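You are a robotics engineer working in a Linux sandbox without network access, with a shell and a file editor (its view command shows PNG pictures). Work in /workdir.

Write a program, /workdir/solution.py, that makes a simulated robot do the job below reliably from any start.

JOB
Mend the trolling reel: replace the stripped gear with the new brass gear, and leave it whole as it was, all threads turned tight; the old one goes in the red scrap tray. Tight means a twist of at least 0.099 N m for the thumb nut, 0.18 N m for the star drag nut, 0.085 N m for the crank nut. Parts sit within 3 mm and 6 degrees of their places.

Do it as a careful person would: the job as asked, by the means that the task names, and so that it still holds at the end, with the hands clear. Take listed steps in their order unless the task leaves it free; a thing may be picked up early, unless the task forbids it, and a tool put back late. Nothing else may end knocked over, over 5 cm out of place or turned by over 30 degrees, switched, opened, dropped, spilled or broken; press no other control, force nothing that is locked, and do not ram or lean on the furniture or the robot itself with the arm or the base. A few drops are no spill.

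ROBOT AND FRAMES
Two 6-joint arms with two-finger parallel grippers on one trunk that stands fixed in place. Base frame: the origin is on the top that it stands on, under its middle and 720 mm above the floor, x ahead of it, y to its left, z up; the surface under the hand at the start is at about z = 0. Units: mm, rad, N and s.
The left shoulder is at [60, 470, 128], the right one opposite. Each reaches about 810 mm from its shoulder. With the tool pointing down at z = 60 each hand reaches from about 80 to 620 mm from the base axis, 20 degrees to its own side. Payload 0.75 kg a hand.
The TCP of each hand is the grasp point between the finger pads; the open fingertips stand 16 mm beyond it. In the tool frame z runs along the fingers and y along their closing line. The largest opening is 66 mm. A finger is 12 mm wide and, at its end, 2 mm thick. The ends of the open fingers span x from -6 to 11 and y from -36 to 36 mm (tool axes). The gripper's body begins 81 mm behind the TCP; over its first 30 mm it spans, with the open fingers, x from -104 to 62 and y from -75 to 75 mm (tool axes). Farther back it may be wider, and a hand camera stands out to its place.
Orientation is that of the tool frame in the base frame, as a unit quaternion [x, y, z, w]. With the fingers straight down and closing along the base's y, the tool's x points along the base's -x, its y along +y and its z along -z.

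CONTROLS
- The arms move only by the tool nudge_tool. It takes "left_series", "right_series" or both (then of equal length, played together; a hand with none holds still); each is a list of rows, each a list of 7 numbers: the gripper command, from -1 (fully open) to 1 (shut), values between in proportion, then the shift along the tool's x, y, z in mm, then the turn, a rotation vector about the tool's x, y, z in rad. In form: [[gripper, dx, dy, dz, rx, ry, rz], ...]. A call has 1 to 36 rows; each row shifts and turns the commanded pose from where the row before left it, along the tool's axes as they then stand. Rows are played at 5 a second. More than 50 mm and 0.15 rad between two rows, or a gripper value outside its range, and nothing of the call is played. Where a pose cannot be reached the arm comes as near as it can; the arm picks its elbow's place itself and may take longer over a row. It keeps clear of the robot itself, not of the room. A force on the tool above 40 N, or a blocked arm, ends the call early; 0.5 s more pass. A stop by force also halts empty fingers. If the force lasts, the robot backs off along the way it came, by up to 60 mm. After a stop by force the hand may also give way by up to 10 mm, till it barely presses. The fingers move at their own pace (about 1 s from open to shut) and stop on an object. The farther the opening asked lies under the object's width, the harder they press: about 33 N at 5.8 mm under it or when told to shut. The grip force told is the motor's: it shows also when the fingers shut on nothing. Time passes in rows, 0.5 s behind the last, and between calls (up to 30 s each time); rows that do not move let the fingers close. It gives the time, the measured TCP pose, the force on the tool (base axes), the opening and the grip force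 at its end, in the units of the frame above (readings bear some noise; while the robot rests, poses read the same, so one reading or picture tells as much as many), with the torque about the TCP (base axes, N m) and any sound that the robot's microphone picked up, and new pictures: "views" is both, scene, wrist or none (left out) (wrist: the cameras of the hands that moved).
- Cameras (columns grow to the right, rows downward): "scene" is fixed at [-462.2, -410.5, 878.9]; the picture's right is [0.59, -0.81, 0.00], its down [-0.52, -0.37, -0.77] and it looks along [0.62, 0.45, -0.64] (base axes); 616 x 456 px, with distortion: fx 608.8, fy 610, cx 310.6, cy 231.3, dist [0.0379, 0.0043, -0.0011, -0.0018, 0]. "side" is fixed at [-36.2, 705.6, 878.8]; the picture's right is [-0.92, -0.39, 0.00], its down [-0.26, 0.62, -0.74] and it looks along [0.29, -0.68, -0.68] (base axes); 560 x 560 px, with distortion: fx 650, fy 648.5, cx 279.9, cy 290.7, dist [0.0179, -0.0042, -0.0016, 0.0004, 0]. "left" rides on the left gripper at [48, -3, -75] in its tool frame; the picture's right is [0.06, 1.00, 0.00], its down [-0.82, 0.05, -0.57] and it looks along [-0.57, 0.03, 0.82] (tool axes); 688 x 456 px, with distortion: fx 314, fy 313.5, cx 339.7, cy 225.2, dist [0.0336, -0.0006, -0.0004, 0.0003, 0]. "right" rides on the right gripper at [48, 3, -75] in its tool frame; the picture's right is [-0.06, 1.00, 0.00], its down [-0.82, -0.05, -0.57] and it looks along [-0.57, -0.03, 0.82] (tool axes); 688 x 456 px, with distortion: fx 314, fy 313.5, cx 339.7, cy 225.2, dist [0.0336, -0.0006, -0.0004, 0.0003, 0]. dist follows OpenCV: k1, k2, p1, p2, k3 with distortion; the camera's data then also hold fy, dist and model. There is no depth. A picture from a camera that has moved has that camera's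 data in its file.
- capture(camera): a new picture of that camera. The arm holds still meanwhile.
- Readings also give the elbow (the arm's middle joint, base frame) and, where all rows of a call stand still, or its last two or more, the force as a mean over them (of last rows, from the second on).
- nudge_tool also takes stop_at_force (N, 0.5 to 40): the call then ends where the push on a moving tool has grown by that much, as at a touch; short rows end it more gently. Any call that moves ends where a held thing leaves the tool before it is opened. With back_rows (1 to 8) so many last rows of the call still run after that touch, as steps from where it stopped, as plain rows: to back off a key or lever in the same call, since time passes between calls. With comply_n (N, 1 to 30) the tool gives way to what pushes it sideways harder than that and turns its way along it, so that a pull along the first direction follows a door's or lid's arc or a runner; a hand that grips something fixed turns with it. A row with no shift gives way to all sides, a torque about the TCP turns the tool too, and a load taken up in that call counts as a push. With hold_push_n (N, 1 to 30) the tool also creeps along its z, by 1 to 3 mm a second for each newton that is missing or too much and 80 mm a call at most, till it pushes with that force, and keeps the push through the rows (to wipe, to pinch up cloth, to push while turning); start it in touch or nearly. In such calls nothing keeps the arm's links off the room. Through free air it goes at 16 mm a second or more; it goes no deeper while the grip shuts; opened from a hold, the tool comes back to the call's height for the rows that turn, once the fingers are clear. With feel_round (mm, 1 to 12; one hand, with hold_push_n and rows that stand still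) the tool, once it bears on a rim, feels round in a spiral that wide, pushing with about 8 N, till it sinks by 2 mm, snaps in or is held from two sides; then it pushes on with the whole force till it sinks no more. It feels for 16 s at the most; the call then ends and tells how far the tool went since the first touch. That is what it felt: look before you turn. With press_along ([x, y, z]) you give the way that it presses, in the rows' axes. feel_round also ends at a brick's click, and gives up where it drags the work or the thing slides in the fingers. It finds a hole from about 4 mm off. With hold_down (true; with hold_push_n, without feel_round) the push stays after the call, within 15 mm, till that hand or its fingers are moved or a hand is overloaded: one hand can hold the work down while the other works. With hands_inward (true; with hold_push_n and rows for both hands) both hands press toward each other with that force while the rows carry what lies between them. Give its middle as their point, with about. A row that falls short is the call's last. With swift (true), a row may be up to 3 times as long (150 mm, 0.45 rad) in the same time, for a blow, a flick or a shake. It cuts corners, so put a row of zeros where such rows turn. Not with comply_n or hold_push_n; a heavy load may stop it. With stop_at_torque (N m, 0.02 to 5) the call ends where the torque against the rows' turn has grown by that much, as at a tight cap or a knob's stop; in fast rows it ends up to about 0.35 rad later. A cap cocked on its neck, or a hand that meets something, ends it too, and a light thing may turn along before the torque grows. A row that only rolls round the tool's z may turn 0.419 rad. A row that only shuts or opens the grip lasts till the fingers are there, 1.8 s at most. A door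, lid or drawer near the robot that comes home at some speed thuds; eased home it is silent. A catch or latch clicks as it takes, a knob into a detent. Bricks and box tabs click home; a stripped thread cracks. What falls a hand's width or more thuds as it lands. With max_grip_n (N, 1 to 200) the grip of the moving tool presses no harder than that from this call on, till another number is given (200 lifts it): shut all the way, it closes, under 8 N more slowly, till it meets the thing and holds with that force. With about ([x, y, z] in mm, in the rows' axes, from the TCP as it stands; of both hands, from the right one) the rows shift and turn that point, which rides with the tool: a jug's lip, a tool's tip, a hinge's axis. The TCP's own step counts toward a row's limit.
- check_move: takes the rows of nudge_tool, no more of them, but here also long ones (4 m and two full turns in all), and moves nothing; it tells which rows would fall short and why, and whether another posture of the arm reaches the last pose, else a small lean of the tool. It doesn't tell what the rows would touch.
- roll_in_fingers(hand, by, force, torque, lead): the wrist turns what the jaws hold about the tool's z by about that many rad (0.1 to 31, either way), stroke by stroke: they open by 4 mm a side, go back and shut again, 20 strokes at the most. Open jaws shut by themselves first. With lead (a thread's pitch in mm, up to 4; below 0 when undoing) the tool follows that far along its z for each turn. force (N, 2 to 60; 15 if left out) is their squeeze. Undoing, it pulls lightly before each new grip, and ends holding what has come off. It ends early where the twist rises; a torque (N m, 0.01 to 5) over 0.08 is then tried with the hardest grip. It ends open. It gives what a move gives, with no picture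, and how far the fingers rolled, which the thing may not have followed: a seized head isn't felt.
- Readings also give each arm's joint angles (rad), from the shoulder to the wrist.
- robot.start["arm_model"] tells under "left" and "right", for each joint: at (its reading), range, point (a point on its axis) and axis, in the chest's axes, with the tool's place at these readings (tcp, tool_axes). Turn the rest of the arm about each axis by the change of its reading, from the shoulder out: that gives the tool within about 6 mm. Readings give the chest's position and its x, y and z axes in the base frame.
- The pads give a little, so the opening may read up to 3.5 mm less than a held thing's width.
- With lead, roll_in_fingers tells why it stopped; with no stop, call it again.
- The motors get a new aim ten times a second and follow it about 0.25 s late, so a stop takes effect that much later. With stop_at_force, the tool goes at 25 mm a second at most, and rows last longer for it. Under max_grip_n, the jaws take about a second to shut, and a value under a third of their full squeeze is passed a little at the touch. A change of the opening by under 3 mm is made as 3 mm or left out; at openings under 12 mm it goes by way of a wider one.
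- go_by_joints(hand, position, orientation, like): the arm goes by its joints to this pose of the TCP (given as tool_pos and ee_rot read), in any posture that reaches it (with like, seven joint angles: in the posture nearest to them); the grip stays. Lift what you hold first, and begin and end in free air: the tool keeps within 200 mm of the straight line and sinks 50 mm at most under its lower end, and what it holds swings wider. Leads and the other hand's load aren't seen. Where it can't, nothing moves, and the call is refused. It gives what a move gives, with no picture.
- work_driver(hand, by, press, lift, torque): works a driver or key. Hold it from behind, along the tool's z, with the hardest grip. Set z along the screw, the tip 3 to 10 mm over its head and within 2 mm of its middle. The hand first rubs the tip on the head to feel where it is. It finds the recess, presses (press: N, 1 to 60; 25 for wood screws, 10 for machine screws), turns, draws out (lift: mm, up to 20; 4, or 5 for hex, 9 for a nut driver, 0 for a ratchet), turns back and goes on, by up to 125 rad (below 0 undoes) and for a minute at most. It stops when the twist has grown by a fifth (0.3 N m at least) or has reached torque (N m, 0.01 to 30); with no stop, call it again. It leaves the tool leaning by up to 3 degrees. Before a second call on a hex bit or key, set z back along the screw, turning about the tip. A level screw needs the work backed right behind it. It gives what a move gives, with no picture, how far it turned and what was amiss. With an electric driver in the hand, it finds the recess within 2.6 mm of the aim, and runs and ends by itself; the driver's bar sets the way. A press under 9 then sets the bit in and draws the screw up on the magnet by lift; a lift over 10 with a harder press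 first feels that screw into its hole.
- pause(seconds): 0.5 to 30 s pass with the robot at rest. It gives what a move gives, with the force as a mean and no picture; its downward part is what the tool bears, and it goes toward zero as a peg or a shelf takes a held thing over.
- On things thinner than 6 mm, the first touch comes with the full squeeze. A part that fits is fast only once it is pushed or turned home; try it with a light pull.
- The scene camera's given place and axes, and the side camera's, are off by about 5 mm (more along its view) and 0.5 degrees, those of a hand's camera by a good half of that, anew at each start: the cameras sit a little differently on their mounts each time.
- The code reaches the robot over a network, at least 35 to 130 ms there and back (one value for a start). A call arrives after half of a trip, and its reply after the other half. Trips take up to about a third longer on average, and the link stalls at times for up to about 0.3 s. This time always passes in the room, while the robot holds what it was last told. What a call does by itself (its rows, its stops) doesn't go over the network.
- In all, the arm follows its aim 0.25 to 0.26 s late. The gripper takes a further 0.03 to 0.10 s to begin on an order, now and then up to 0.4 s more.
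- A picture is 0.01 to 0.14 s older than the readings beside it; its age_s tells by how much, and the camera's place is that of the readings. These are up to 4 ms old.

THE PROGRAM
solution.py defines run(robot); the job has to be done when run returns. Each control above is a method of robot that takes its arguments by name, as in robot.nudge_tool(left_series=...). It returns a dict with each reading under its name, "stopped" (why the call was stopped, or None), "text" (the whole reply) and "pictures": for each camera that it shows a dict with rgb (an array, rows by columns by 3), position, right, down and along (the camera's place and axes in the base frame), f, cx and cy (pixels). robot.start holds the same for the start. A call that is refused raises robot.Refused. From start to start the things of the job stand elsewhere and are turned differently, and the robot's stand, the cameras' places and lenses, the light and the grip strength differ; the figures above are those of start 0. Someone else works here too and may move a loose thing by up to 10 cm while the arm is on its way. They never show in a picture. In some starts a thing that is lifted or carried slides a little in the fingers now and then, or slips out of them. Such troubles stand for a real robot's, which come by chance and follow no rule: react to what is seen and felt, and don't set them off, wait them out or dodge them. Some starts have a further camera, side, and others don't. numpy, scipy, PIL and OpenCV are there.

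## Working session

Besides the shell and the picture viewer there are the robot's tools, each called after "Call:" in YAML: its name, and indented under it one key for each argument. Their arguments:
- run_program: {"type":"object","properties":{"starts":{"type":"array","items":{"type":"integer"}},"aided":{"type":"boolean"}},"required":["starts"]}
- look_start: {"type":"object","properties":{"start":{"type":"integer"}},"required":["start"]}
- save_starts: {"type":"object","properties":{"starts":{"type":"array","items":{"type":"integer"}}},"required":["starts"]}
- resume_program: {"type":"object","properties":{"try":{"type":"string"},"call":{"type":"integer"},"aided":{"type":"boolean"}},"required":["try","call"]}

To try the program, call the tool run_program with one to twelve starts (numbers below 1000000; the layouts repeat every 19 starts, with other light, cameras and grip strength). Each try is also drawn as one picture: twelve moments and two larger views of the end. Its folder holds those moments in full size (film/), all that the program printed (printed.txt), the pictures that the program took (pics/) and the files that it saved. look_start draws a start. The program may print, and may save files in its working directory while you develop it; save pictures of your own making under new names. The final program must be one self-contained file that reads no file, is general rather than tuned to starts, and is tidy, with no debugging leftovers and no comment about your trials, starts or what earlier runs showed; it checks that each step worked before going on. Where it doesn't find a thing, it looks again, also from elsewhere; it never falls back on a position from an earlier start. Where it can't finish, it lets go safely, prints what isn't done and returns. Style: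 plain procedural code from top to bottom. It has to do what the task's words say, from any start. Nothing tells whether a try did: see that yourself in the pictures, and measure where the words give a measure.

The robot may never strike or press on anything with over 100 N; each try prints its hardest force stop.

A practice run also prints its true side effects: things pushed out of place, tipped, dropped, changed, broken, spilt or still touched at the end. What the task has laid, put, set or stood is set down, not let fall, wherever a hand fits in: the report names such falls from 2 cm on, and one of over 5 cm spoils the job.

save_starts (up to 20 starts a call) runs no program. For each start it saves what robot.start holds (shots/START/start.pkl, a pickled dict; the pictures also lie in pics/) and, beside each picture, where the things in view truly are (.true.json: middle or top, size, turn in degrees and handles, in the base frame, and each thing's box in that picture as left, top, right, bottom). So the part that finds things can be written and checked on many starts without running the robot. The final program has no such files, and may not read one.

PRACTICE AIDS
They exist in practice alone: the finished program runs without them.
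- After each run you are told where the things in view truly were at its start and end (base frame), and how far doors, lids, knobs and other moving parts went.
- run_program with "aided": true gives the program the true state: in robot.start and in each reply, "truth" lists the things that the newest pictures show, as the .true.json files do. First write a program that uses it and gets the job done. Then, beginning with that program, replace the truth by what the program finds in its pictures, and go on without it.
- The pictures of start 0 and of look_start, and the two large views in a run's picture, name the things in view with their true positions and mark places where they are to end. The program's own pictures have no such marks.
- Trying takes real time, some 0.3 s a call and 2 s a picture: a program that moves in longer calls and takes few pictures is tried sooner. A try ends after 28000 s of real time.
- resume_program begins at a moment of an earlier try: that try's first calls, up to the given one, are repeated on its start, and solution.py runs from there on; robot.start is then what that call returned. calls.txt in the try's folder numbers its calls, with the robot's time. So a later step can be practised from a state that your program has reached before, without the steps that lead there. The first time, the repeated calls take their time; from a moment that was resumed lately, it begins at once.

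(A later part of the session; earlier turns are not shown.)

```bash
cd /workdir; cat dev/p40_arm.py dev/p42_motion.py dev/p44_look.py
```

```text
# ---------------------------------------------------------------------------------------------
# The arm's kinematics, in its six moving joints (rad).
# ---------------------------------------------------------------------------------------------


def make_chain(start, hand):
    model = start["arm_model"][hand]
    moving = [k for k, axis in enumerate(model["axis"]) if length(axis) > 0.5]
    chest = frame(start["chest position"], axes=np.array(start["chest axes"]).T)
    tool = twist(untwist(chest @ frame(model["tcp"], axes=np.array(model["tool_axes"]).T)))
    points, axes = carry(chest, model["point"])[moving], np.array(model["axis"])[moving] @ chest[:3, :3].T
    points[5], axes[5] = tool[:3, 3], tool[:3, 2] * np.sign(axes[5] @ tool[:3, 2])
    return {"moving": moving, "at": np.array(model["at"])[moving], "range": np.array(model["range"])[moving],
            "points": points, "axes": axes / np.linalg.norm(axes, axis=1, keepdims=True), "tool": tool}


def forward(chain, joints):
    """The tool's pose, and its Jacobian (shift of the TCP and turn, base axes)."""
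    turns = Rotation.from_rotvec(chain["axes"] * (joints - chain["at"])[:, None]).as_matrix()
    pose, points, axes = np.eye(4), [], []
    for turn, point, axis in zip(turns, chain["points"], chain["axes"]):
        points.append(carry(pose, point))
        axes.append(pose[:3, :3] @ axis)
        pose = pose @ frame(point - turn @ point, axes=turn)
    pose = pose @ chain["tool"]
    return pose, np.vstack([np.cross(axes, pose[:3, 3] - points).T, np.transpose(axes)])


def gap_between(pose, goal):
    """Shift and turn (base axes) that take a pose to another."""
    return np.r_[goal[:3, 3] - pose[:3, 3], Rotation.from_matrix(goal[:3, :3] @ pose[:3, :3].T).as_rotvec()]


def joints_for(chain, goal, near):
    """The joint angles next to given ones that put the tool at a pose, or as close as they can."""
    joints, scale = np.array(near, float), np.array([1, 1, 1, 200, 200, 200])
    for _ in range(40):
        pose, jacobian = forward(chain, joints)
        error, jacobian = gap_between(pose, goal) * scale, jacobian * scale[:, None]
        if length(error) < 0.005:
            break
        step = np.linalg.solve(jacobian.T @ jacobian + np.eye(6) * 4, jacobian.T @ error)
        joints += step / max(1.0, length(step) / 0.4)
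    return joints


# ---------------------------------------------------------------------------------------------
# Moving. An arm's record holds its read joints, the command that it follows, and its estimated
# errors: of the joints (a lasting part, and one that changes with the posture), of the base's
# place and of the camera's mount. Goals are true poses. A joint sticks while its command leads
# it by less than its slack; so it is commanded past its goal by that much, and afterwards back
# to where it is at ease.
# ---------------------------------------------------------------------------------------------

DOWN = np.diag([-1.0, 1.0, -1.0, 1.0])
FULL_OPENING = 66.0
FINGERTIPS = frame((0, 0, 16))
ROLL_LIMIT = 2.92
TRAVEL_HEIGHT = 212.0
SAG = np.array([0, -0.012, 0, 0, 0, 0])
SLACK = np.array([3.0, 18.0, 6.0, 2.5, 3.0, 3.5]) / 1000
POSTURE_ERROR = np.radians([0.2, 0.25, 0.25, 0.25, 0.3, 0.4])
ERRORS = np.r_[np.radians([2.0, 1.5, 1.5, 3.0, 3.0, 4.0]), POSTURE_ERROR, 8, 8, 0.5, spread(0.3, 0.35)]
SHOULDER, WRIST, ROLL = np.eye(6)[1], np.eye(6)[3] + np.eye(6)[4], np.eye(6)[5]


def tips_at(position, yaw):
    """The tool's pose when it points down with its fingertips at a position."""
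    return frame(position, yaw) @ DOWN @ inverse(FINGERTIPS)


def leaning(tool, angle):
    """A pose of the tool, tipped about the line between its fingertips (rad; above 0, the camera's side goes up)."""
    return tool @ FINGERTIPS @ twist([0, 0, 0, 0, angle, 0]) @ inverse(FINGERTIPS)


def make_arm(robot, hand):
    arm = {"robot": robot, "hand": hand, "chain": make_chain(robot.start, hand), "grip": -1.0, "mount": None,
           "bench": None, "load": None, "errors": np.zeros(21), "doubt": np.diag(ERRORS ** 2), "slack": SLACK}
    take_readings(arm, robot.start)
    arm["command"] = at_ease(arm)
    return arm


def take_readings(arm, reply):
    """The joint angles are those that agree best with all the rounded readings."""
    hand, chain = arm["hand"], arm["chain"]
    angles = np.array(reply[hand + "_joint angles"])[chain["moving"]]
    read = frame(reply[hand + "_tool_pos"], axes=Rotation.from_quat(reply[hand + "_ee_rot"]).as_matrix())
    pose, jacobian = forward(chain, angles)
    weights = np.repeat([0.02, 1.0], 3)
    slopes = jacobian * weights[:, None]
    joints = angles + np.linalg.solve(slopes.T @ slopes + np.eye(6), slopes.T @ (gap_between(pose, read) * weights))
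    moved = length((joints - arm.get("joints", joints)) * (1, 1, 1, 1, 1, 0.15))
    keep = np.repeat([1.0, np.exp(-moved / 0.6), 1.0], [6, 6, 9])
    arm["errors"] *= keep
    arm["doubt"] = arm["doubt"] * np.outer(keep, keep) + np.diag((1 - keep ** 2) * ERRORS ** 2)
    arm.update(joints=joints, reply=reply, width=reply[hand + "_width"], squeeze=reply[hand + "_finger_force"])


def joint_errors(arm):
    return arm["errors"][:6] + arm["errors"][6:12]


def tool_pose(arm):
    """The tool's true pose."""
    return frame(arm["errors"][12:15]) @ forward(arm["chain"], arm["joints"] + joint_errors(arm))[0]


def tips_of(arm):
    return (tool_pose(arm) @ FINGERTIPS)[:3, 3]


def joints_at(arm, goal, near=None):
    """What the joints read when the tool truly is at a pose."""
    errors, goal = joint_errors(arm), frame(-arm["errors"][12:15]) @ goal
    return joints_for(arm["chain"], goal, (arm["joints"] if near is None else near) + errors) - errors


def at_ease(arm, joints=None):
    """The command under which the joints rest where they are."""
    return (arm["joints"] if joints is None else joints) + SAG


def row_between(arm, before, after):
    step = inverse(forward(arm["chain"], before)[0]) @ forward(arm["chain"], after)[0]
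    return [arm["grip"], *np.round(untwist(step), 6).tolist()]


def play(arm, commands, **options):
    """Command the joints through the given angles, a row each or more if need be. False if the arm was stopped."""
    steps = [arm["command"]]
    for command in commands:
        command = np.clip(command, *(arm["chain"]["range"] * 0.99).T)
        row = row_between(arm, steps[-1], command)
        count = 1 + int(max(length(row[1:4]) / 45, length(row[4:]) / (0.14 if any(row[1:6]) else 0.41)))
        steps += list(np.linspace(steps[-1], command, count + 1)[1:])
    for first in range(0, len(steps) - 1, 36):
        part = steps[first:first + 37]
        rows = [row_between(arm, before, after) for before, after in zip(part, part[1:])]
        reply = arm["robot"].nudge_tool(**{arm["hand"] + "_series": rows}, **options)
        take_readings(arm, reply)
        arm["stopped"] = reply["stopped"] or ("out of reach" if "out of reach" in reply["text"] else None)
        arm["command"] = np.array(arm["joints"] if arm["stopped"] else part[-1])
        if arm["load"] and arm["width"] < arm["load"]["width"] / 2:
            name, arm["load"] = arm["load"]["name"], None
            raise RuntimeError(f"the {name} has slipped out of the fingers")
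        if arm["stopped"]:
            return False
    return True


def roll_for(arm, goal):
    """What the last joint reads (rad) when the tool points down in a pose."""
    out = goal[:2, 3] - arm["chain"]["points"][0, :2]
    turn = np.radians(yaw_of(goal @ DOWN)) - np.arctan2(out[1], out[0])
    return wrap(turn * np.sign(arm["chain"]["axes"][5, 2]) - joint_errors(arm)[5], 2 * np.pi)


def ceiling(arm, place, along=(0, 0, -1)):
    """The greatest height over a place that the TCP reaches with the tool pointing along a direction."""
    shoulder, elbow, _, wrist, tcp = arm["chain"]["points"][1:]
    reach = length(elbow - shoulder) + length(wrist - elbow) - 10
    middle = shoulder + length(tcp - wrist) * np.array(along)
    return middle[2] + np.sqrt(max(0.0, reach ** 2 - length(place[:2] - middle[:2]) ** 2))


def straight_path(arm, goal, pace=25.0, lowest=-np.inf):
    """Joint readings along the straight way to a pose, pace mm apart, at a lowest height where the arm reaches
    that. The wrist rolls within its range."""
    start, near, path = tool_pose(arm), arm["joints"], []
    roll = roll_for(arm, goal)
    roll += wrap(joints_at(arm, goal, np.r_[near[:5], roll])[5] - roll, 2 * np.pi)
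    level = goal @ twist([0, 0, 0, 0, 0, -np.radians(yaw_of(inverse(start) @ goal))])
    gap = gap_between(start, level)
    count = int(np.ceil(max(1e-6, length(gap[:3]) / pace, length(gap[3:]) / 0.1, abs(roll - near[5]) / 0.11)))
    for share in np.arange(1, count + 1) / count:
        step = twist(gap * share)
        place, axes = start[:3, 3] + step[:3, 3], step[:3, :3] @ start[:3, :3]
        place[2] = min(max(place[2], lowest), ceiling(arm, place, axes[:, 2]))
        near = joints_at(arm, frame(place, axes=axes), near)
        path.append(np.r_[near[:5], arm["joints"][5] + (roll - arm["joints"][5]) * share])
    return path


def follow(arm, path, free=True, **options):
    """Take the joints along a path. In free air, what they lag at its end corrects their slack and command."""
    path = np.array([arm["joints"], *path])
    ways = np.sign(np.diff(path, axis=0)) * (np.ptp(path, axis=0) > 0.0007)
    commands = list(at_ease(arm, path[1:]) + ways * arm["slack"])
    if not play(arm, commands + commands[-1:] * 3 + [at_ease(arm, path[-1])], **options):
        return False
    if free:
        short = np.clip(path[-1] - arm["joints"], -0.02, 0.02) * np.abs(ways[-1])
        share = 0.0 if length(path[-1, :5] - path[0, :5]) > 0.15 else 0.225
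        arm["slack"] = np.clip(arm["slack"] + share * short * ways[-1], SLACK * 0.5, SLACK * 1.75)
        arm["command"] -= (0.8 - share) * short
    return True


def move(arm, goal, pace=25.0, free=True, lowest=-np.inf):
    """Go straight to a pose; with a load, gently."""
    if not follow(arm, straight_path(arm, goal, min(pace, 14.0) if arm["load"] else pace, lowest), free):
        raise RuntimeError(f"the {arm['hand']} arm was stopped: {arm['stopped']}")


def raised(pose, height):
    return frame((0, 0, height)) @ pose


def at_travel_height(pose):
    return raised(pose, max(0.0, TRAVEL_HEIGHT - pose[2, 3]))


def travel(arm, goal):
    """Go up, across above the reel, and down to a pose."""
    here = tool_pose(arm)
    if length(goal[:2, 3] - here[:2, 3]) > 20:
        if here[2, 3] < TRAVEL_HEIGHT - 10:
            move(arm, at_travel_height(here))
        move(arm, at_travel_height(goal), lowest=TRAVEL_HEIGHT - 10)
        if goal[2, 3] > TRAVEL_HEIGHT - 1:
            return
    move(arm, goal)


def in_reach(arm, goal):
    """Whether the arm can come down to a pose with its wrist bent and, as the robot says, without meeting itself."""
    top = min(TRAVEL_HEIGHT, ceiling(arm, goal[:3, 3], goal[:3, 2]))
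    above = straight_path(arm, raised(goal, top - goal[2, 3]), 500)[-1]
    steps = [*np.linspace(arm["command"], above, 4), joints_at(arm, goal, above)]
    if top < 110 or steps[-1][4] < 0.4 or max(abs(above[5]), abs(steps[-1][5])) > ROLL_LIMIT + 0.05:
        return False
    rows = [[-1.0, *row_between(arm, before, after)[1:]] for before, after in zip(steps, steps[1:])]
    return "short" not in arm["robot"].check_move(**{arm["hand"] + "_series": rows})["text"]


def miss(arm, goal):
    """How far the fingertips are from where a pose would have them: sideways and in height (mm), and in angle."""
    gap = (goal @ FINGERTIPS)[:3, 3] - tips_of(arm)
    return length(gap[:2]), abs(gap[2]), float(np.degrees(length(gap_between(tool_pose(arm), goal)[3:])))


def shake(arm, command, size=1.0):
    """End on a command by a dying swing of the wrist, which shakes its joints loose."""
    play(arm, [command + WRIST * swing * size / 1000 for swing in (-13, 11, -9, 8, -6, 4, -2, 0)])


def trim(arm, goal):
    """Shift the fingertips sideways with the wrist alone."""
    pose, jacobian = forward(arm["chain"], arm["joints"] + joint_errors(arm))
    slopes = jacobian[:2, 3:5] + np.cross(jacobian[3:, 3:5].T, pose[:3, :3] @ FINGERTIPS[:3, 3]).T[:2]
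    step = np.linalg.lstsq(slopes, (goal @ FINGERTIPS)[:2, 3] - tips_of(arm)[:2], rcond=None)[0]
    shake(arm, np.r_[at_ease(arm)[:3], arm["command"][3:5] + step * 0.75, arm["command"][5]])


def settle(arm, goal, within=0.45, height=1.0):
    """Go to a pose in free air, and trim until the readings say that the tool is there."""
    for count in range(10):
        off = np.array(miss(arm, goal)) / (1 + 0.1 * count)
        if off[0] > 2.5 or off[1] > height or off[2] > 1.2:
            move(arm, goal, 20.0)
        elif off[0] > within:
            trim(arm, goal)
        else:
            return


def swing_for(arm, joints, height):
    """The turn of the shoulder alone that lifts the tool by a height."""
    return SHOULDER * height / forward(arm["chain"], joints)[1][2, 1]


def swung_up(arm, goal, height):
    """The pose from which the shoulder alone brings the tool down to a goal."""
    joints = straight_path(arm, goal, 500)[-1] + joint_errors(arm)
    return frame(arm["errors"][12:15]) @ forward(arm["chain"], joints + swing_for(arm, joints, height))[0]


def swing(arm, height, rows=4):
    """Lift the tool, or lower it, by the shoulder alone, while the other joints stick. Returns how far it went."""
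    before, turn = tips_of(arm)[2], swing_for(arm, arm["joints"], height)
    command = at_ease(arm) + np.sign(turn) * arm["slack"]
    play(arm, [command + turn * min(1, (k + 1) / rows) for k in range(rows + 2)])
    return tips_of(arm)[2] - before


def touch_down(arm, goal):
    """Lower the hand to about a pose in small steps, till it or its load bears on something."""
    step = 0.007 * length(goal[:2, 3] - arm["chain"]["points"][1, :2])
    for height in np.arange(1, -9, -step):
        before, aim = tips_of(arm)[2], raised(goal, height)
        move(arm, aim, 2.5, free=False)
        if tips_of(arm)[2] > max(before - 0.4 * step, (aim @ FINGERTIPS)[2, 3] + 0.6 * step):
            return


def ease(arm):
    play(arm, [at_ease(arm)] * 2)


def set_grip(arm, opening, force=40):
    arm["grip"] = float(np.clip(1 - 2 * opening / FULL_OPENING, -1, 1))
    play(arm, [at_ease(arm)] * (4 if opening else 7), max_grip_n=force)


def roll(arm, angle, pace=0.4, **options):
    """Turn the last joint by an angle (rad; the right hand's is clockwise from above) and leave the others be."""
    count = int(np.ceil(abs(angle) / pace + 1e-9))
    return play(arm, [arm["command"] + ROLL * angle * min(k + 1, count) / count for k in range(count + 1)], **options)


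def twist_read(arm):
    """The torque (N m) against a clockwise turn of a hand that points down."""
    return arm["reply"][arm["hand"] + "_ft_torque"][2]


def wrist_friction(arm):
    """What the torque reads while the empty hand turns in small steps."""
    twists = []
    for _ in range(16):
        roll(arm, 0.025)
        twists.append(twist_read(arm))
    return float(np.mean(twists[1:]))


def camera_mount(arm):
    return FINGERTIPS @ twist(arm["errors"][15:]) @ inverse(FINGERTIPS) @ arm["mount"]


def hand_view(arm):
    """A new picture of a hand's camera, with the camera's estimated true pose."""
    play(arm, [arm["command"]], views="wrist")
    view = make_view(arm["reply"]["pictures"][arm["hand"]], tool_pose(arm) @ camera_mount(arm), arm["bench"])
    view["blind"] = finger_mask(view, arm["mount"], arm["width"])
    return view


def error_slopes(arm, pivot):
    """How the camera, taken as turning about a pivot, moves with each of the arm's errors."""
    tool, tips = tool_pose(arm), tips_of(arm)
    joints, mount = forward(arm["chain"], arm["joints"] + joint_errors(arm))[1], np.kron(np.eye(2), tool[:3, :3])
    joints[:3] += np.cross(joints[3:].T, pivot - tool[:3, 3]).T
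    mount[:3] += np.cross(mount[3:].T, pivot - tips).T
    return np.hstack([joints, joints, np.eye(6)[:, :3], mount])


def correct(arm, view, pivot, motion, covariance):
    """Kalman step on the arm's errors: fixed things appear in a view as if they had made a motion."""
    slopes = error_slopes(arm, pivot[:3, 3])
    gain = arm["doubt"] @ slopes.T @ np.linalg.inv(slopes @ arm["doubt"] @ slopes.T + covariance)
    arm["errors"] += gain @ gap_between(pivot, inverse(motion) @ pivot)
    arm["doubt"] -= gain @ slopes @ arm["doubt"]
    view["pose"] = tool_pose(arm) @ camera_mount(arm)


def calibrate(arm, view, landmarks, others, pivot):
    """Correct the arm's errors, and the view's pose, by the edges of fixed things. False if they don't show."""
    slopes = error_slopes(arm, pivot[:3, 3])
    sigma = np.sqrt(np.diag(slopes @ arm["doubt"] @ slopes.T)) * 1.5 + spread(1.0, 0.4)
    fit = fit_solids(view, landmarks, others, pivot, sigma, (20, 12, 6, 3, 2) if sigma[:3].max() > 7 else (10, 5, 3, 2))
    if fit["share"] < 0.5 or fit["matched"] < 40:
        return False
    correct(arm, view, pivot, fit["motion"], fit["covariance"] * 4 + np.diag(spread(0.1, 0.1) ** 2))
    return True
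```

```bash
cd /workdir; cat dev/p62_reel.py dev/p34_fingers.py dev/p32_search.py; cat dev/t_room.py
```

```text
# ---------------------------------------------------------------------------------------------
# Taking parts off the reel and putting them back.
# ---------------------------------------------------------------------------------------------

# Aims to try, one after the other, for a part that doesn't go on its pin: along the tool's x and y, and in yaw.
NUDGES = ((0, 0, 0), (1.2, 0, 2), (-1.2, 0, -2), (0, 1, -3), (0, -1, 3))


def seat_height(part):
    return part["seat"][2, 3]


def grip_for(arm, part, wanted_roll):
    """The gripping pose for a part on the reel that is nearest to a wanted roll of the wrist."""
    part["pose"] = facing(arm, turned(part["pose"], part["seat_period"]), part["grip"], wanted_roll)
    return part["pose"] @ part["grip"]


def aim_at(arm, job, part, wanted_roll):
    """grip_for, after a new look."""
    view = look(arm, job, part)
    if not part["round"]:
        sight_on_pin(view, job, part, [part["pose"][2, 3]])
    return grip_for(arm, part, wanted_roll)


def come_to(arm, job, part, wanted_roll):
    """Bring the open fingers from wherever they are round a part on the reel."""
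    set_grip(arm, part["opening"])
    travel(arm, at_travel_height(grip_for(arm, part, wanted_roll)))
    settle(arm, over(part, aim_at(arm, job, part, wanted_roll), 6), 1.0, 2.0)
    settle(arm, aim_at(arm, job, part, wanted_roll), 0.7)
    settle(arm, aim_at(arm, job, part, wanted_roll), 0.5)


def stroke(arm, part, angle, pace=0.4, **options):
    """Turn a gripped nut with the wrist. False if the turn was stopped."""
    before = arm["joints"][5]
    done = roll(arm, angle, pace, **options)
    turn = arm["joints"][5] - before
    part["pose"] = raised(part["pose"] @ frame(yaw=-np.degrees(turn)), -part["pitch"] * turn / (2 * np.pi))
    part["pose"][2, 3] = np.clip(part["pose"][2, 3], seat_height(part), part["thread"])
    return done


def comes_away(arm):
    """Pull lightly on what the fingers hold."""
    free = swing(arm, 9, 2) > 5
    ease(arm)
    return free


def shift_grip(arm, job, part, wanted_roll):
    """Open the fingers round a nut, so that the wrist springs to its command, and roll back for another stroke."""
    set_grip(arm, part["opening"])
    arm["command"][5] = arm["joints"][5]
    roll(arm, roll_for(arm, grip_for(arm, part, wanted_roll)) - arm["joints"][5])
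    settle(arm, grip_for(arm, part, wanted_roll) if part["round"] else aim_at(arm, job, part, wanted_roll), 0.7, 1.5)


def unscrew(arm, job, part):
    for count in range(14):
        close_on(arm, part, 20 if count else 40)
        if stroke(arm, part, -ROLL_LIMIT - arm["joints"][5]):
            take_hold(arm, part)
            if comes_away(arm):
                set_grip(arm, 0)
                return
        part["place"], arm["load"] = "reel", None
        shift_grip(arm, job, part, ROLL_LIMIT)
    raise RuntimeError(f"the {part['name']} does not come off")


def draw_off(arm, job, part):
    """Lift the held part along its pin till it is clear of it."""
    for _ in range(12):
        pose = pose_held(arm)
        if pose[2, 3] > part["clear"] + 4:
            return
        aim = on_axis(job, part, min(pose[2, 3] + 20, part["clear"] + 10), yaw_of(pose))
        move(arm, aim @ inverse(part["held"]), 4, free=False)
    raise RuntimeError(f"the {part['name']} sticks on its pin")


def take_off(arm, job, part):
    come_to(arm, job, part, ROLL_LIMIT if part["pitch"] else 0.0)
    if part["pitch"]:
        unscrew(arm, job, part)
    else:
        close_on(arm, part, 40)
        take_hold(arm, part)
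    draw_off(arm, job, part)


def line_up(arm, job, part, pose):
    """Hold a part 4 mm over a pose on its pin, so that the shoulder alone can lower it there."""
    for _ in range(4):
        settle(arm, swung_up(arm, pose @ inverse(part["held"]), 4), 0.35, 0.8)
        if not inspect_held(arm, job, part):
            raise RuntimeError(f"the {part['name']} has shifted in the fingers")
        if miss(arm, swung_up(arm, pose @ inverse(part["held"]), 4))[0] < 0.6:
            return


def slide_down(arm, job, part, yaw, height):
    """Lower a part along its pin to a height; where it hangs up, shake it. False if it stays up."""
    hung = 0
    while pose_held(arm)[2, 3] > height + 1.2 and hung < 3:
        before = pose_held(arm)[2, 3]
        aim = max(before - 10, height - 3)
        move(arm, on_axis(job, part, aim, yaw) @ inverse(part["held"]), 2.5, free=False)
        if pose_held(arm)[2, 3] > max(aim + 4, height + 1.2):
            swing(arm, -5)
            shake(arm, arm["command"], 2.0)
            ease(arm)
        hung = hung + 1 if pose_held(arm)[2, 3] > before - 2 else 0
    return pose_held(arm)[2, 3] < height + 4


def start_thread(arm, job, part):
    """Give a nut on its pin a first turn. True if it then holds against a pull."""
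    part["pose"] = on_axis(job, part, part["thread"], yaw_of(pose_held(arm)))
    stroke(arm, part, ROLL_LIMIT - arm["joints"][5], 0.2)
    return not comes_away(arm)


def put_on(arm, job, part):
    """Bring the held part down its pin: a nut till its thread has taken, another to its seat. Ends open."""
    seat = facing(arm, turned(job["reel"] @ part["seat"], part["seat_period"]), inverse(part["held"]),
                  -ROLL_LIMIT if part["pitch"] else 0.0)
    yaw, guided = yaw_of(seat), part["gate"] < part["clear"]
    travel(arm, at_travel_height(seat @ inverse(part["held"])))
    inspect_held(arm, job, part)
    settle(arm, on_axis(job, part, part["clear"] + 14, yaw) @ inverse(part["held"]), 2.0, 2.0)
    if guided:
        line_up(arm, job, part, on_axis(job, part, part["clear"], yaw))
        slide_down(arm, job, part, yaw, part["gate"] + 6)
    for x, y, turn in NUDGES:
        shift = frame(tool_pose(arm)[:3, :2] @ (x, y))
        line_up(arm, job, part, shift @ on_axis(job, part, part["gate"], yaw + turn))
        if swing(arm, -10) < -9 and not guided:
            swing(arm, -4)
        down = not guided or slide_down(arm, job, part, yaw + turn, part.get("thread", seat_height(part)))
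        if down and (not part["pitch"] or start_thread(arm, job, part)):
            let_go(arm, part, "reel")
            part["pose"] = on_axis(job, part, part.get("thread", seat_height(part)) - part["pitch"], yaw_of(part["pose"]))
            return
        swing(arm, 5)
    raise RuntimeError(f"the {part['name']} does not go on")


def tighten(arm, job, part):
    """Turn a nut in small steps with the hardest grip, taken anew now and then. True once it has its twist."""
    for count in range(7):
        shift_grip(arm, job, part, min(arm["joints"][5], ROLL_LIMIT - 1.1))
        close_on(arm, part, 200)
        twists = []
        for _ in range(12):
            stroke(arm, part, 0.025)
            twists.append(twist_read(arm) - arm["friction"])
            if len(twists) >= 4 and np.mean(twists[-4:]) > part["twist"]:
                ease(arm)
                return True
        if count and np.mean(twists) < 0.04:
            break
    return False


def screw_down(arm, job, part):
    """Run a nut that the fingers are round down its thread, slowly near its seat, and tighten it."""
    for _ in range(16):
        shift_grip(arm, job, part, -ROLL_LIMIT)
        force, pace = (200, 0.1) if part["pose"][2, 3] < seat_height(part) + 2.3 * part["pitch"] else (25, 0.3)
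        close_on(arm, part, force)
        runs_on = stroke(arm, part, ROLL_LIMIT - arm["joints"][5], pace, stop_at_torque=0.08, stop_at_force=25)
        if not runs_on and tighten(arm, job, part):
            set_grip(arm, part["opening"])
            return
    raise RuntimeError(f"the {part['name']} does not come tight")


def check_seated(arm, job, part):
    """Rise from a part on the reel and see that it sits in its place."""
    move(arm, over(part, tool_pose(arm), 6), 6)
    seat = job["reel"] @ part["seat"]
    if not sight_on_pin(look(arm, job, part), job, part, seat[2, 3] + np.arange(0, 12, 2)):
        part["place"] = "lost"
        raise RuntimeError(f"the {part['name']} does not show on the reel")
    if part["pose"][2, 3] > seat[2, 3] + 2.5:
        raise RuntimeError(f"the {part['name']} is not down on its seat")
    if not (part["pitch"] or part["round"]) and abs(wrap(yaw_of(part["pose"]) - yaw_of(seat), part["period"])) > 4.5:
        raise RuntimeError(f"the {part['name']} sits askew")
    part["pose"] = on_axis(job, part, seat[2, 3], yaw_of(part["pose"]))


def finger_corners(width, side):
    """A finger's outline as the hand's camera sees it (tool frame): from the root of its back to its tip, and on
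    along the far edge of its pad."""
    corners = np.array([(12.56, 10.42, -4), (8.8, 1.0, 16), (8.8, -0.12, 16), (-1.3, -0.12, 16), (-15.7, 3.83, -24)])
    return (corners + (0, width / 2, 0)) * (1, side, 1)


def finger_edges(tool, width):
    """Edge points of both fingers for a tool whose pose is given in the camera's frame."""
    points, ahead = [], []
    for side in (-1, 1):
        corners = carry(tool, finger_corners(width, side)[::side])
        for k, count in enumerate((20, 0, 8, 20)[::side]):
            share = np.linspace(0.15, 0.85, count)[:, None]
            points.append(corners[k] + (corners[k + 1] - corners[k]) * share)
            ahead.append(corners[k] + (corners[k + 1] - corners[k]) * (share + 0.01))
    points, ahead = np.vstack(points), np.vstack(ahead)
    along = ahead[:, :2] / ahead[:, 2:] - points[:, :2] / points[:, 2:]
    return {"points": points, "normals": along[:, ::-1] * (-1, 1) / np.linalg.norm(along, axis=1, keepdims=True),
            "sides": np.array([("black", "around")] * len(points))}


def finger_mask(view, mount, width):
    """The pixels that the fingers cover."""
    mask = np.zeros(view["rgb"].shape[:2], np.uint8)
    for side in (-1, 1):
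        back, *tip, pad = pixels_of(view, carry(inverse(mount), finger_corners(width, side)))
        back, pad = tip[0] + (back - tip[0]) * 2.6, tip[-1] + (pad - tip[-1]) * 6
        outward = np.array([side * 700.0, 0])
        cv2.fillPoly(mask, [np.round([back + outward, back, *tip, pad, pad + outward]).astype(np.int32)], 1)
    return cv2.dilate(mask, np.ones((3, 3), np.uint8))


def find_mount(picture, tool, width):
    """Where a hand's camera truly sits in the tool frame, from the open fingers in its picture; None if unclear."""
    view = make_view(picture)
    view["pose"] = inverse(tool) @ view["pose"]
    fits = [fit_edges(view, lambda motion, shift=shift: finger_edges(inverse(view["pose"]) @ motion @ frame(shift), width),
                      np.eye(4), spread(4, 0.2), (16, 8, 4, 2)) | {"shift": shift}
            for shift in [(x, y, 0) for x in (0, -5, 5) for y in (0, -4, 4)]]
    best = max(fits, key=lambda fit: fit["share"])
    return inverse(best["motion"] @ frame(best["shift"])) @ view["pose"] if best["share"] > 0.6 else None


def pixel_grid(low, high, step):
    return np.stack(np.meshgrid(np.arange(low[0], high[0], step), np.arange(low[1], high[1], step)), -1).astype(float)


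def rim_points(shape):
    """Points along the top rims of a shape's solids, some 8 mm apart."""
    points = []
    for piece in shape:
        angles = np.linspace(0, 2 * np.pi, 8 * int(1 + length(piece["place"][:2, :2]) / 10), endpoint=False)
        ring = np.c_[np.cos(angles), np.sin(angles)]
        ring = ring if piece["round"] else ring / np.abs(ring).max(1, keepdims=True)
        points.append(carry(piece["place"], np.c_[ring, np.ones(len(ring))]))
    return np.vstack(points)


def templates(shape, step):
    """A shape from straight above, as a template for each colour and height: plus inside, minus just outside."""
    radius = step * np.ceil(np.hypot(*rim_points(shape)[:, :2].T).max() / step + 4)
    grid = pixel_grid((-radius, -radius), (radius + step / 2,) * 2, step)
    rays = np.dstack([grid / 1e4, np.full(grid.shape[:2], -1.0)]).reshape(-1, 3)
    which = cast(placed(shape, frame((0, 0, -1e4))), rays)[1].reshape(grid.shape[:2])
    names = np.array([piece["colour"] for piece in shape] + ["around"])[which]
    heights = np.array([round(piece["place"][2, 2:].sum()) for piece in shape] + [0])[which]
    layers = {}
    for name, height in set(zip(names.ravel(), heights.ravel())):
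        if name in COLOURS:
            inside = ((names == name) & (heights == height)).astype(np.float32)
            ring = cv2.dilate(inside, np.ones((7, 7))) * (names != name)
            weight = (names == name).sum() ** -0.5
            layers[name, height] = (inside - 0.7 * ring * min(1.0, inside.sum() / (ring.sum() + 1))) * weight
    area = sum(layer.clip(0).sum() for layer in layers.values())
    return {key: (layer / area).astype(np.float32) for key, layer in layers.items()}, radius


def locate(views, shape, middle, reach, yaws, step, count=1):
    """The poses within reach of a point, at its height, where a shape's colours match the views best:
    a list of (match from 0 to 1, pose)."""
    low, maps, scores = np.array(middle[:2]) - reach, {}, []
    for yaw in yaws:
        layers, radius = templates(placed(shape, frame(yaw=yaw)), step)
        grid = pixel_grid(low - radius, low + 2 * np.array(reach) + radius + step / 2, step)
        for name, height in set(layers) - {key[:2] for key in maps if key[2] == radius}:
            spots = np.dstack([grid, np.full(grid.shape[:2], middle[2] + height)])
            looks = [look_up(view, pixels_of(view, carry(inverse(view["pose"]), spots))) for view in views]
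            found = [likeness(view, rgb, name) * seen for view, (rgb, seen) in zip(views, looks)]
            seen = sum(seen * 1.0 for _, seen in looks)
            maps[name, height, radius] = np.where(seen, (sum(found) / seen.clip(1) + np.max(found, 0)) / 2, 0.1)
        scores.append(sum(cv2.matchTemplate(maps[*key, radius].astype(np.float32), layer, cv2.TM_CCORR)
                          for key, layer in layers.items()))
    scores, best = np.array(scores), []
    for _ in range(count):
        turn, row, column = np.unravel_index(np.argmax(scores), scores.shape)
        best.append((float(scores.max()), frame((*(low + step * np.array([column, row])), middle[2]), yaws[turn])))
        near = int(radius / step)
        scores[:, max(0, row - near):row + near, max(0, column - near):column + near] = -1
    return best


"""Monte Carlo: share of displaced parts for which no grip has room."""
exec(open('/workdir/dev/dv.py').read())
class Fake:
    def check_move(s,**k): return {'text':'ok'}
post=rim_points([disc(46,0,50,'x')]+[disc(32,0,z,'x','',(-8,0)) for z in range(70,300,20)])
_in=in_reach
def in_reach(arm,goal): return clearance(goal,66,post)>-8 and _in(arm,goal)
rng=np.random.default_rng(1);out={}
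for f in sorted(glob.glob('/workdir/runs/038*/ck_*.pkl')):
    job,more=pickle.load(open(f,'rb'))
    if more[0]!='scrap': continue
    for a,b in zip(job['parts'],make_parts()): a.update({k:x for k,x in b.items() if k not in('place','pose')})
    arm=job['arms']['right'];arm['robot']=Fake();arm['joints']=joints_at(arm,tips_at((200,-250,200),60),np.array([1,0,0,0,1.5,0.]));arm['command']=arm['joints'].copy()
    for i in (7,5,4,3,2,1,0):
        p=job['parts'][i];home=p['pose'].copy()
        for k,rest in enumerate(p['rests']):
            for _ in range(int(sys.argv[1])*(3 if i in(7,1) else 1)):
                p.update(rest)
                while 1:
                    a=rng.uniform(0,6.28);p['pose']=frame(home[:3,3]+rng.uniform(20,100)*np.array([np.cos(a),np.sin(a),0]),rng.uniform(0,360))
                    mine=rim_points(placed(p['shape'],p['pose']))[:,:2];o=obstacles(job,p);o=o[o[:,2]<60][:,:2]
                    d=np.linalg.norm(mine[:,None]-o[None],axis=2).min();c=carry(inverse(job['reel']),p['pose'][:3,3]);lf=carry(inverse(job['leaflet']),p['pose'][:3,3])
                    if d>8 and mine[:,0].min()>-50 and not(abs(c[0]-20)<60 and abs(c[1])<75) and length(p['pose'][:2,3])>50 and not(lf[0]>0 and abs(lf[1])<210) and reaches(arm,p['pose'][:3,3]) and all(length(q['pose'][:2,3]-p['pose'][:2,3])>40 for q in job['parts'] if q is not p): break
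                def ok(j):
                    try: best_grip(arm,j,p,p['pose']);return 1+p['cramped']
                    except RuntimeError: return 0
                r=ok(job)
                if not r: r=3*bool(ok(dict(job,parts=[q for q in job['parts'] if q['place']=='reel' or q is job['parts'][-1]])))
                if not r and len(sys.argv)>2: print(p['name'],k,p['pose'][:2,3].round(),round(yaw_of(p['pose'])),'reel',job['reel'][:2,3].round(),'leaflet',lf[0].round())
                out.setdefault((p['name'],k),[]).append(r)
        p.update(p['rests'][0],place='reel',pose=job['reel']@p['seat'])
for k,v in out.items(): print(k,len(v),'plain %.2f lean %.2f after clearing %.2f none %.2f'%tuple(np.mean(np.array(v)==x) for x in (1,2,3,0)))
```

```bash
cd /workdir; cat dev/mk.sh; echo ----; cat dev/e20.py; echo ----; cat dev/e21.py; echo ----; cat dev/e22.py; echo ----; cat dev/x_common.py; echo ---; cat dev/L.sh; ls runs | tail -5
```

```text
#!/bin/bash
cd /workdir; cat dev/p[0-9]*.py dev/x_common.py "$@" > solution.py; python3 -m py_compile solution.py
----

wrapped('best_grip', lambda r, n, arm, job, part, pose: log('   best_grip', n, ps(r), 'lean %.0f' % lean_of(part['grip']), part['cramped']))
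wrapped('sight', lambda r, n, view, job, part, *a, **k: log('   sight', part['name'], part['tumbles'], '%.2f' % r, ps(part['pose'])))
def resumed(robot, run, ck, n):
    job = load(robot, run, ck); SPY[0].n = n; arm = job['arm'] = job['arms']['right']
    for a in job['arms'].values(): take_readings(a, robot.start); a['command'] = at_ease(a); a['grip'] = 1 - 2 * a['width'] / 66
    return job, arm
----
def run(robot):
    try:
        job, arm = resumed(robot, '038_start101', 496, 519); gear = job['parts'][7]
        gear['place'] = 'lost'
        persist(job, refit, gear)
    except Exception: log(traceback.format_exc()); _print(traceback.format_exc()[-300:])
----
def run(robot):
    try:
        job, arm = resumed(robot, '038_start101', 496, 519); gear = job['parts'][7]
        post = rim_points([disc(46, 0, 50, 'x')] + [disc(32, 0, z, 'x', '', (-8, 0)) for z in range(70, 300, 20)])
        R = []
        for place in ((40, -100), (-10, -110), (75, -30)):
            for lean in (0, 0.3, -0.3, 0.73, -0.73):
                row = []
                for yaw in range(-180, 180, 20):
                    T = frame((*place, 0), yaw) @ leaning(tips_at((0, 0, 5), 0), lean)
                    c = clearance(T, 66, post)
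                    if abs(roll_for(arm, T)) > 2.9 or c < -40: row.append('   .'); continue
                    ok = in_reach(arm, T); row.append('%3d%s' % (c, '+' if ok else '-'))
                _print(place, '%5.2f' % lean, ' '.join(row), file=LOG)
    except Exception: log(traceback.format_exc()); _print(traceback.format_exc()[-300:])
----
import pickle, os, time, traceback
np.set_printoptions(precision=2, suppress=True, linewidth=220)
LOG = open('log.txt', 'w'); SPY = [None]; LAST = {}
def log(*a): print(SPY[0].n if SPY[0] else 0, *a, file=LOG, flush=True)
def deg6(x): return np.r_[x[:3], np.degrees(x[3:])]
class Spy:
    def __init__(s, robot, n0=0): s.r = robot; s.start = robot.start; s.Refused = robot.Refused; s.n = n0; SPY[0] = s
    def __getattr__(s, name):
        def f(**k):
            rep = getattr(s.r, name)(**k); s.n += 1
            extra = [l for l in rep['text'].split('\n') if not l.startswith(('t:', 'left_', 'right_', 'left joints', 'right joints', 'chest', 'every row')) and 'stops so far' not in l]
            if extra and name != 'capture': log('   #', name, ' | '.join(extra)[:300])
            return rep
        return f
def st(tag, arm):
    T = tool_pose(arm); r = arm['reply']; h = arm['hand']
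    log('  ', tag, 't', r['t'], 'tip', tips_of(arm).round(1), 'yaw %.1f lean %.1f' % (yaw_of(T @ DOWN), lean_of(T)), 'w', arm['width'], arm['squeeze'], 'F', r[h + '_wrist_force'], 'Tz', r[h + '_ft_torque'][2], 'q6 %.2f' % arm['joints'][5])
def keep(tag, arm, view, job=None):
    os.makedirs('v', exist_ok=True)
    pickle.dump(dict(view=view | {'rgb': view['rgb'].astype(np.uint8), 'blind': None if view['blind'] is None else np.packbits(view['blind'])}, tool=tool_pose(arm), mount=camera_mount(arm), width=arm['width'], joints=arm['joints'], truth=arm['reply'].get('truth'), tag=tag,
                     job=job and {k: v for k, v in job.items() if k not in ('views', 'arms', 'arm')}), open('v/%04d.pkl' % SPY[0].n, 'wb'))
def save(job, *more):
    stash = [(a, a.pop('robot'), a.pop('reply')) for a in job['arms'].values()]
    views = job['views']; job['views'] = [v | {'rgb': v['rgb'].astype(np.uint8)} for v in views]
    pickle.dump((job, more), open('ck_%d.pkl' % SPY[0].n, 'wb')); log('CHECKPOINT', *more); job['views'] = views
    for a, r, p in stash: a['robot'] = r; a['reply'] = p
def load(robot, run, n):
    job, more = pickle.load(open(f'/workdir/runs/{run}/ck_{n}.pkl', 'rb')); spy = Spy(robot, n)
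    for a in job['arms'].values(): a['robot'] = spy; a['reply'] = robot.start
    for a in job['arms'].values():
        if 'band' in a: b = a.pop('band'); a['slack'] = np.ptp(b, axis=0) / 2; a['command'] = a['command'] - (b.mean(0) - SAG)
    for v in job['views']: v['rgb'] = v['rgb'].astype(np.float32)
    for a, b in zip(job['parts'], make_parts()): a.update({k: v for k, v in b.items() if k not in ('place', 'pose')}); a.pop('lying', None)
    return job
TRUE = {'crank nut': 'crank nut', 'crank': 'reel crank', 'star drag nut': 'star drag nut', 'thumb nut': 'thumb nut', 'side cover': 'reel side cover', 'old gear': 'stripped gear', 'new gear': 'new brass gear', 'scrap tray': 'red scrap tray'}
def truth_of(arm, part, pose=None):
    c = [t for t in arm['reply'].get('truth') or [] if t['name'] == TRUE[part['name']] and 'centre' in t]
    if not c: return ''
    pose = part['pose'] if pose is None else pose
    t = min(c, key=lambda t: length(np.array(t['centre'][:2]) - pose[:2, 3]))
    return f"T {t['centre'][:2]} z{t['foot_top_z'][0]} yaw {t['yaw']} tilt {t['tilt']}"
def ps(p): return f"{p[:3, 3].round(1)} yaw {yaw_of(p):.1f} lean {lean_of(p):.1f}"
def wrapped(name, after, before=None):
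    if name not in globals(): return
    f = globals()[name]
    def g(*a, **k):
        n = SPY[0].n
        if before: before(*a, **k)
        r = f(*a, **k); after(r, SPY[0].n - n, *a, **k); return r
    g.__name__ = name
    globals()[name] = g
wrapped('fit_solids', lambda r, n, *a, **k: LAST.update(fit=r))
wrapped('hand_view', lambda r, n, arm: LAST.update(arm=arm))
def _cal(r, n, arm, view, l, o, pivot):
    f = LAST['fit']; log('   cal', r, '%.2f' % f['share'], f['matched'], deg6(gap_between(pivot, inverse(f['motion']) @ pivot)).round(1), 'err', np.degrees(joint_errors(arm)).round(1), arm['errors'][12:15].round(1), deg6(arm['errors'][15:]).round(1))
wrapped('calibrate', _cal)
wrapped('look', lambda r, n, arm, job, *a: keep('look', arm, r, job))
wrapped('fit_part', lambda r, n, view, job, part, pose, *a, **k: log('   fit', part['name'], '%.2f' % r[0], LAST['fit']['matched'], ps(r[1]), 'by', (r[1] - pose)[:3, 3].round(1), truth_of(LAST['arm'], part, r[1]) if 'arm' in LAST else ''))
wrapped('locate', lambda r, n, v, s, m, reach, *a, **k: log('   locate', [(round(m, 2), p[:2, 3].round().tolist(), round(yaw_of(p))) for m, p in r[:2]]) if np.any(reach) else LAST.update(match=max(LAST.get('match', 0), r[0][0])))
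wrapped('sight_on_pin', lambda r, n, *a: log('   on pin', r, 'match %.2f' % LAST.pop('match', 0)))
wrapped('inspect_held', lambda r, n, arm, job, part: log('   held', r, (inverse(FINGERTIPS) @ part['held'])[:3, 3].round(1), deg6(untwist(part['held'] @ part['grip']))[3:].round(1), 'moved', deg6(untwist(inverse(part['gripped']) @ part['held'])).round(1), 'w', arm['width']))
wrapped('settle', lambda r, n, arm, goal, *a, **k: log('   settle', n, np.array(miss(arm, goal)).round(1), 'z %.1f' % tips_of(arm)[2]))
wrapped('set_grip', lambda r, n, arm, o, *a, **k: st('grip', arm) if not o else None)
def _stroke(r, n, arm, part, angle, *a, **k):
    if abs(angle) > 0.1: st(f'stroke {r} z{part["pose"][2, 3]:.1f}', arm)
    else: LAST.setdefault('tw', []).append('%d/%.1f' % (100 * twist_read(arm), arm['width']))
wrapped('stroke', _stroke)
wrapped('shift_grip', lambda *a, **k: None, lambda *a, **k: log('   twists', *LAST.pop('tw')) if 'tw' in LAST else None)
wrapped('tighten', lambda r, n, *a: log('   twists', *LAST.pop('tw', [])))
wrapped('wrist_friction', lambda r, n, *a: log('   friction %.3f' % r))
wrapped('swing', lambda r, n, arm, h, *a, **k: st('swing %.1f -> %.1f' % (h, r), arm))
wrapped('move', lambda r, n, arm, goal, pace=25, free=True, **k: None if free else st('push to %.1f' % (goal @ FINGERTIPS)[2, 3], arm))
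wrapped('free_spot', lambda r, n, *a, **k: log('   spot', ps(r)))
for _n in ('take_off', 'set_down', 'pick_up', 'put_on', 'slide_down', 'start_thread', 'screw_down', 'tighten', 'check_seated', 'set_upright'):
    wrapped(_n, lambda r, n, *a, _n=_n, **k: log('<', _n, n, r), lambda arm, job, part, *a, _n=_n, **k: log('>', _n, part['name'], arm['hand']))
wrapped('search', lambda r, n, job, part: log('< search', n, part['place'], ps(part['pose'])), lambda job, part: log('> search', part['name']))
wrapped('free_hand', lambda r, n, job: log('< free_hand', n), lambda job: log('> free_hand'))
wrapped('persist', lambda r, n, job, step, part: save(job, step.__name__, part['name'], 't', job['arm']['reply']['t'], time.strftime('%H:%M')))
wrapped('survey', lambda r, n, job: (log('leaflet', ps(job['leaflet']), 'tray', ps(job['parts'][-1]['pose']), 'gear', ps(job['parts'][-2]['pose'])), save(job, 'survey')))
def snap(arm, tag, job=None):
    v = hand_view(arm); keep(tag, arm, v, job); return v
_print = print
def print(*a, **k):
    if 'file' in k: return _print(*a, **k)
    log('!!!', *a); _print(SPY[0].n, *a)
_run = run
def run(robot):
    try: _run(Spy(robot))
    except Exception: log(traceback.format_exc()); _print(traceback.format_exc()[-300:])
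---
#!/bin/bash
# L.sh RUN_startS from to [width]
awk -v a=$2 -v b=$3 '$1>=a && $1<=b' /workdir/runs/$1/log.txt | grep -v "settle\|  cal \|locate\|fit [a-z ]* 0\.[01]" | sed 's/  */ /g; s/(the readings.*//; s/; the commanded.*//' | cut -c1-${4:-160}
038_start109
038_start110
038_start111
039_start101
040_start101
```

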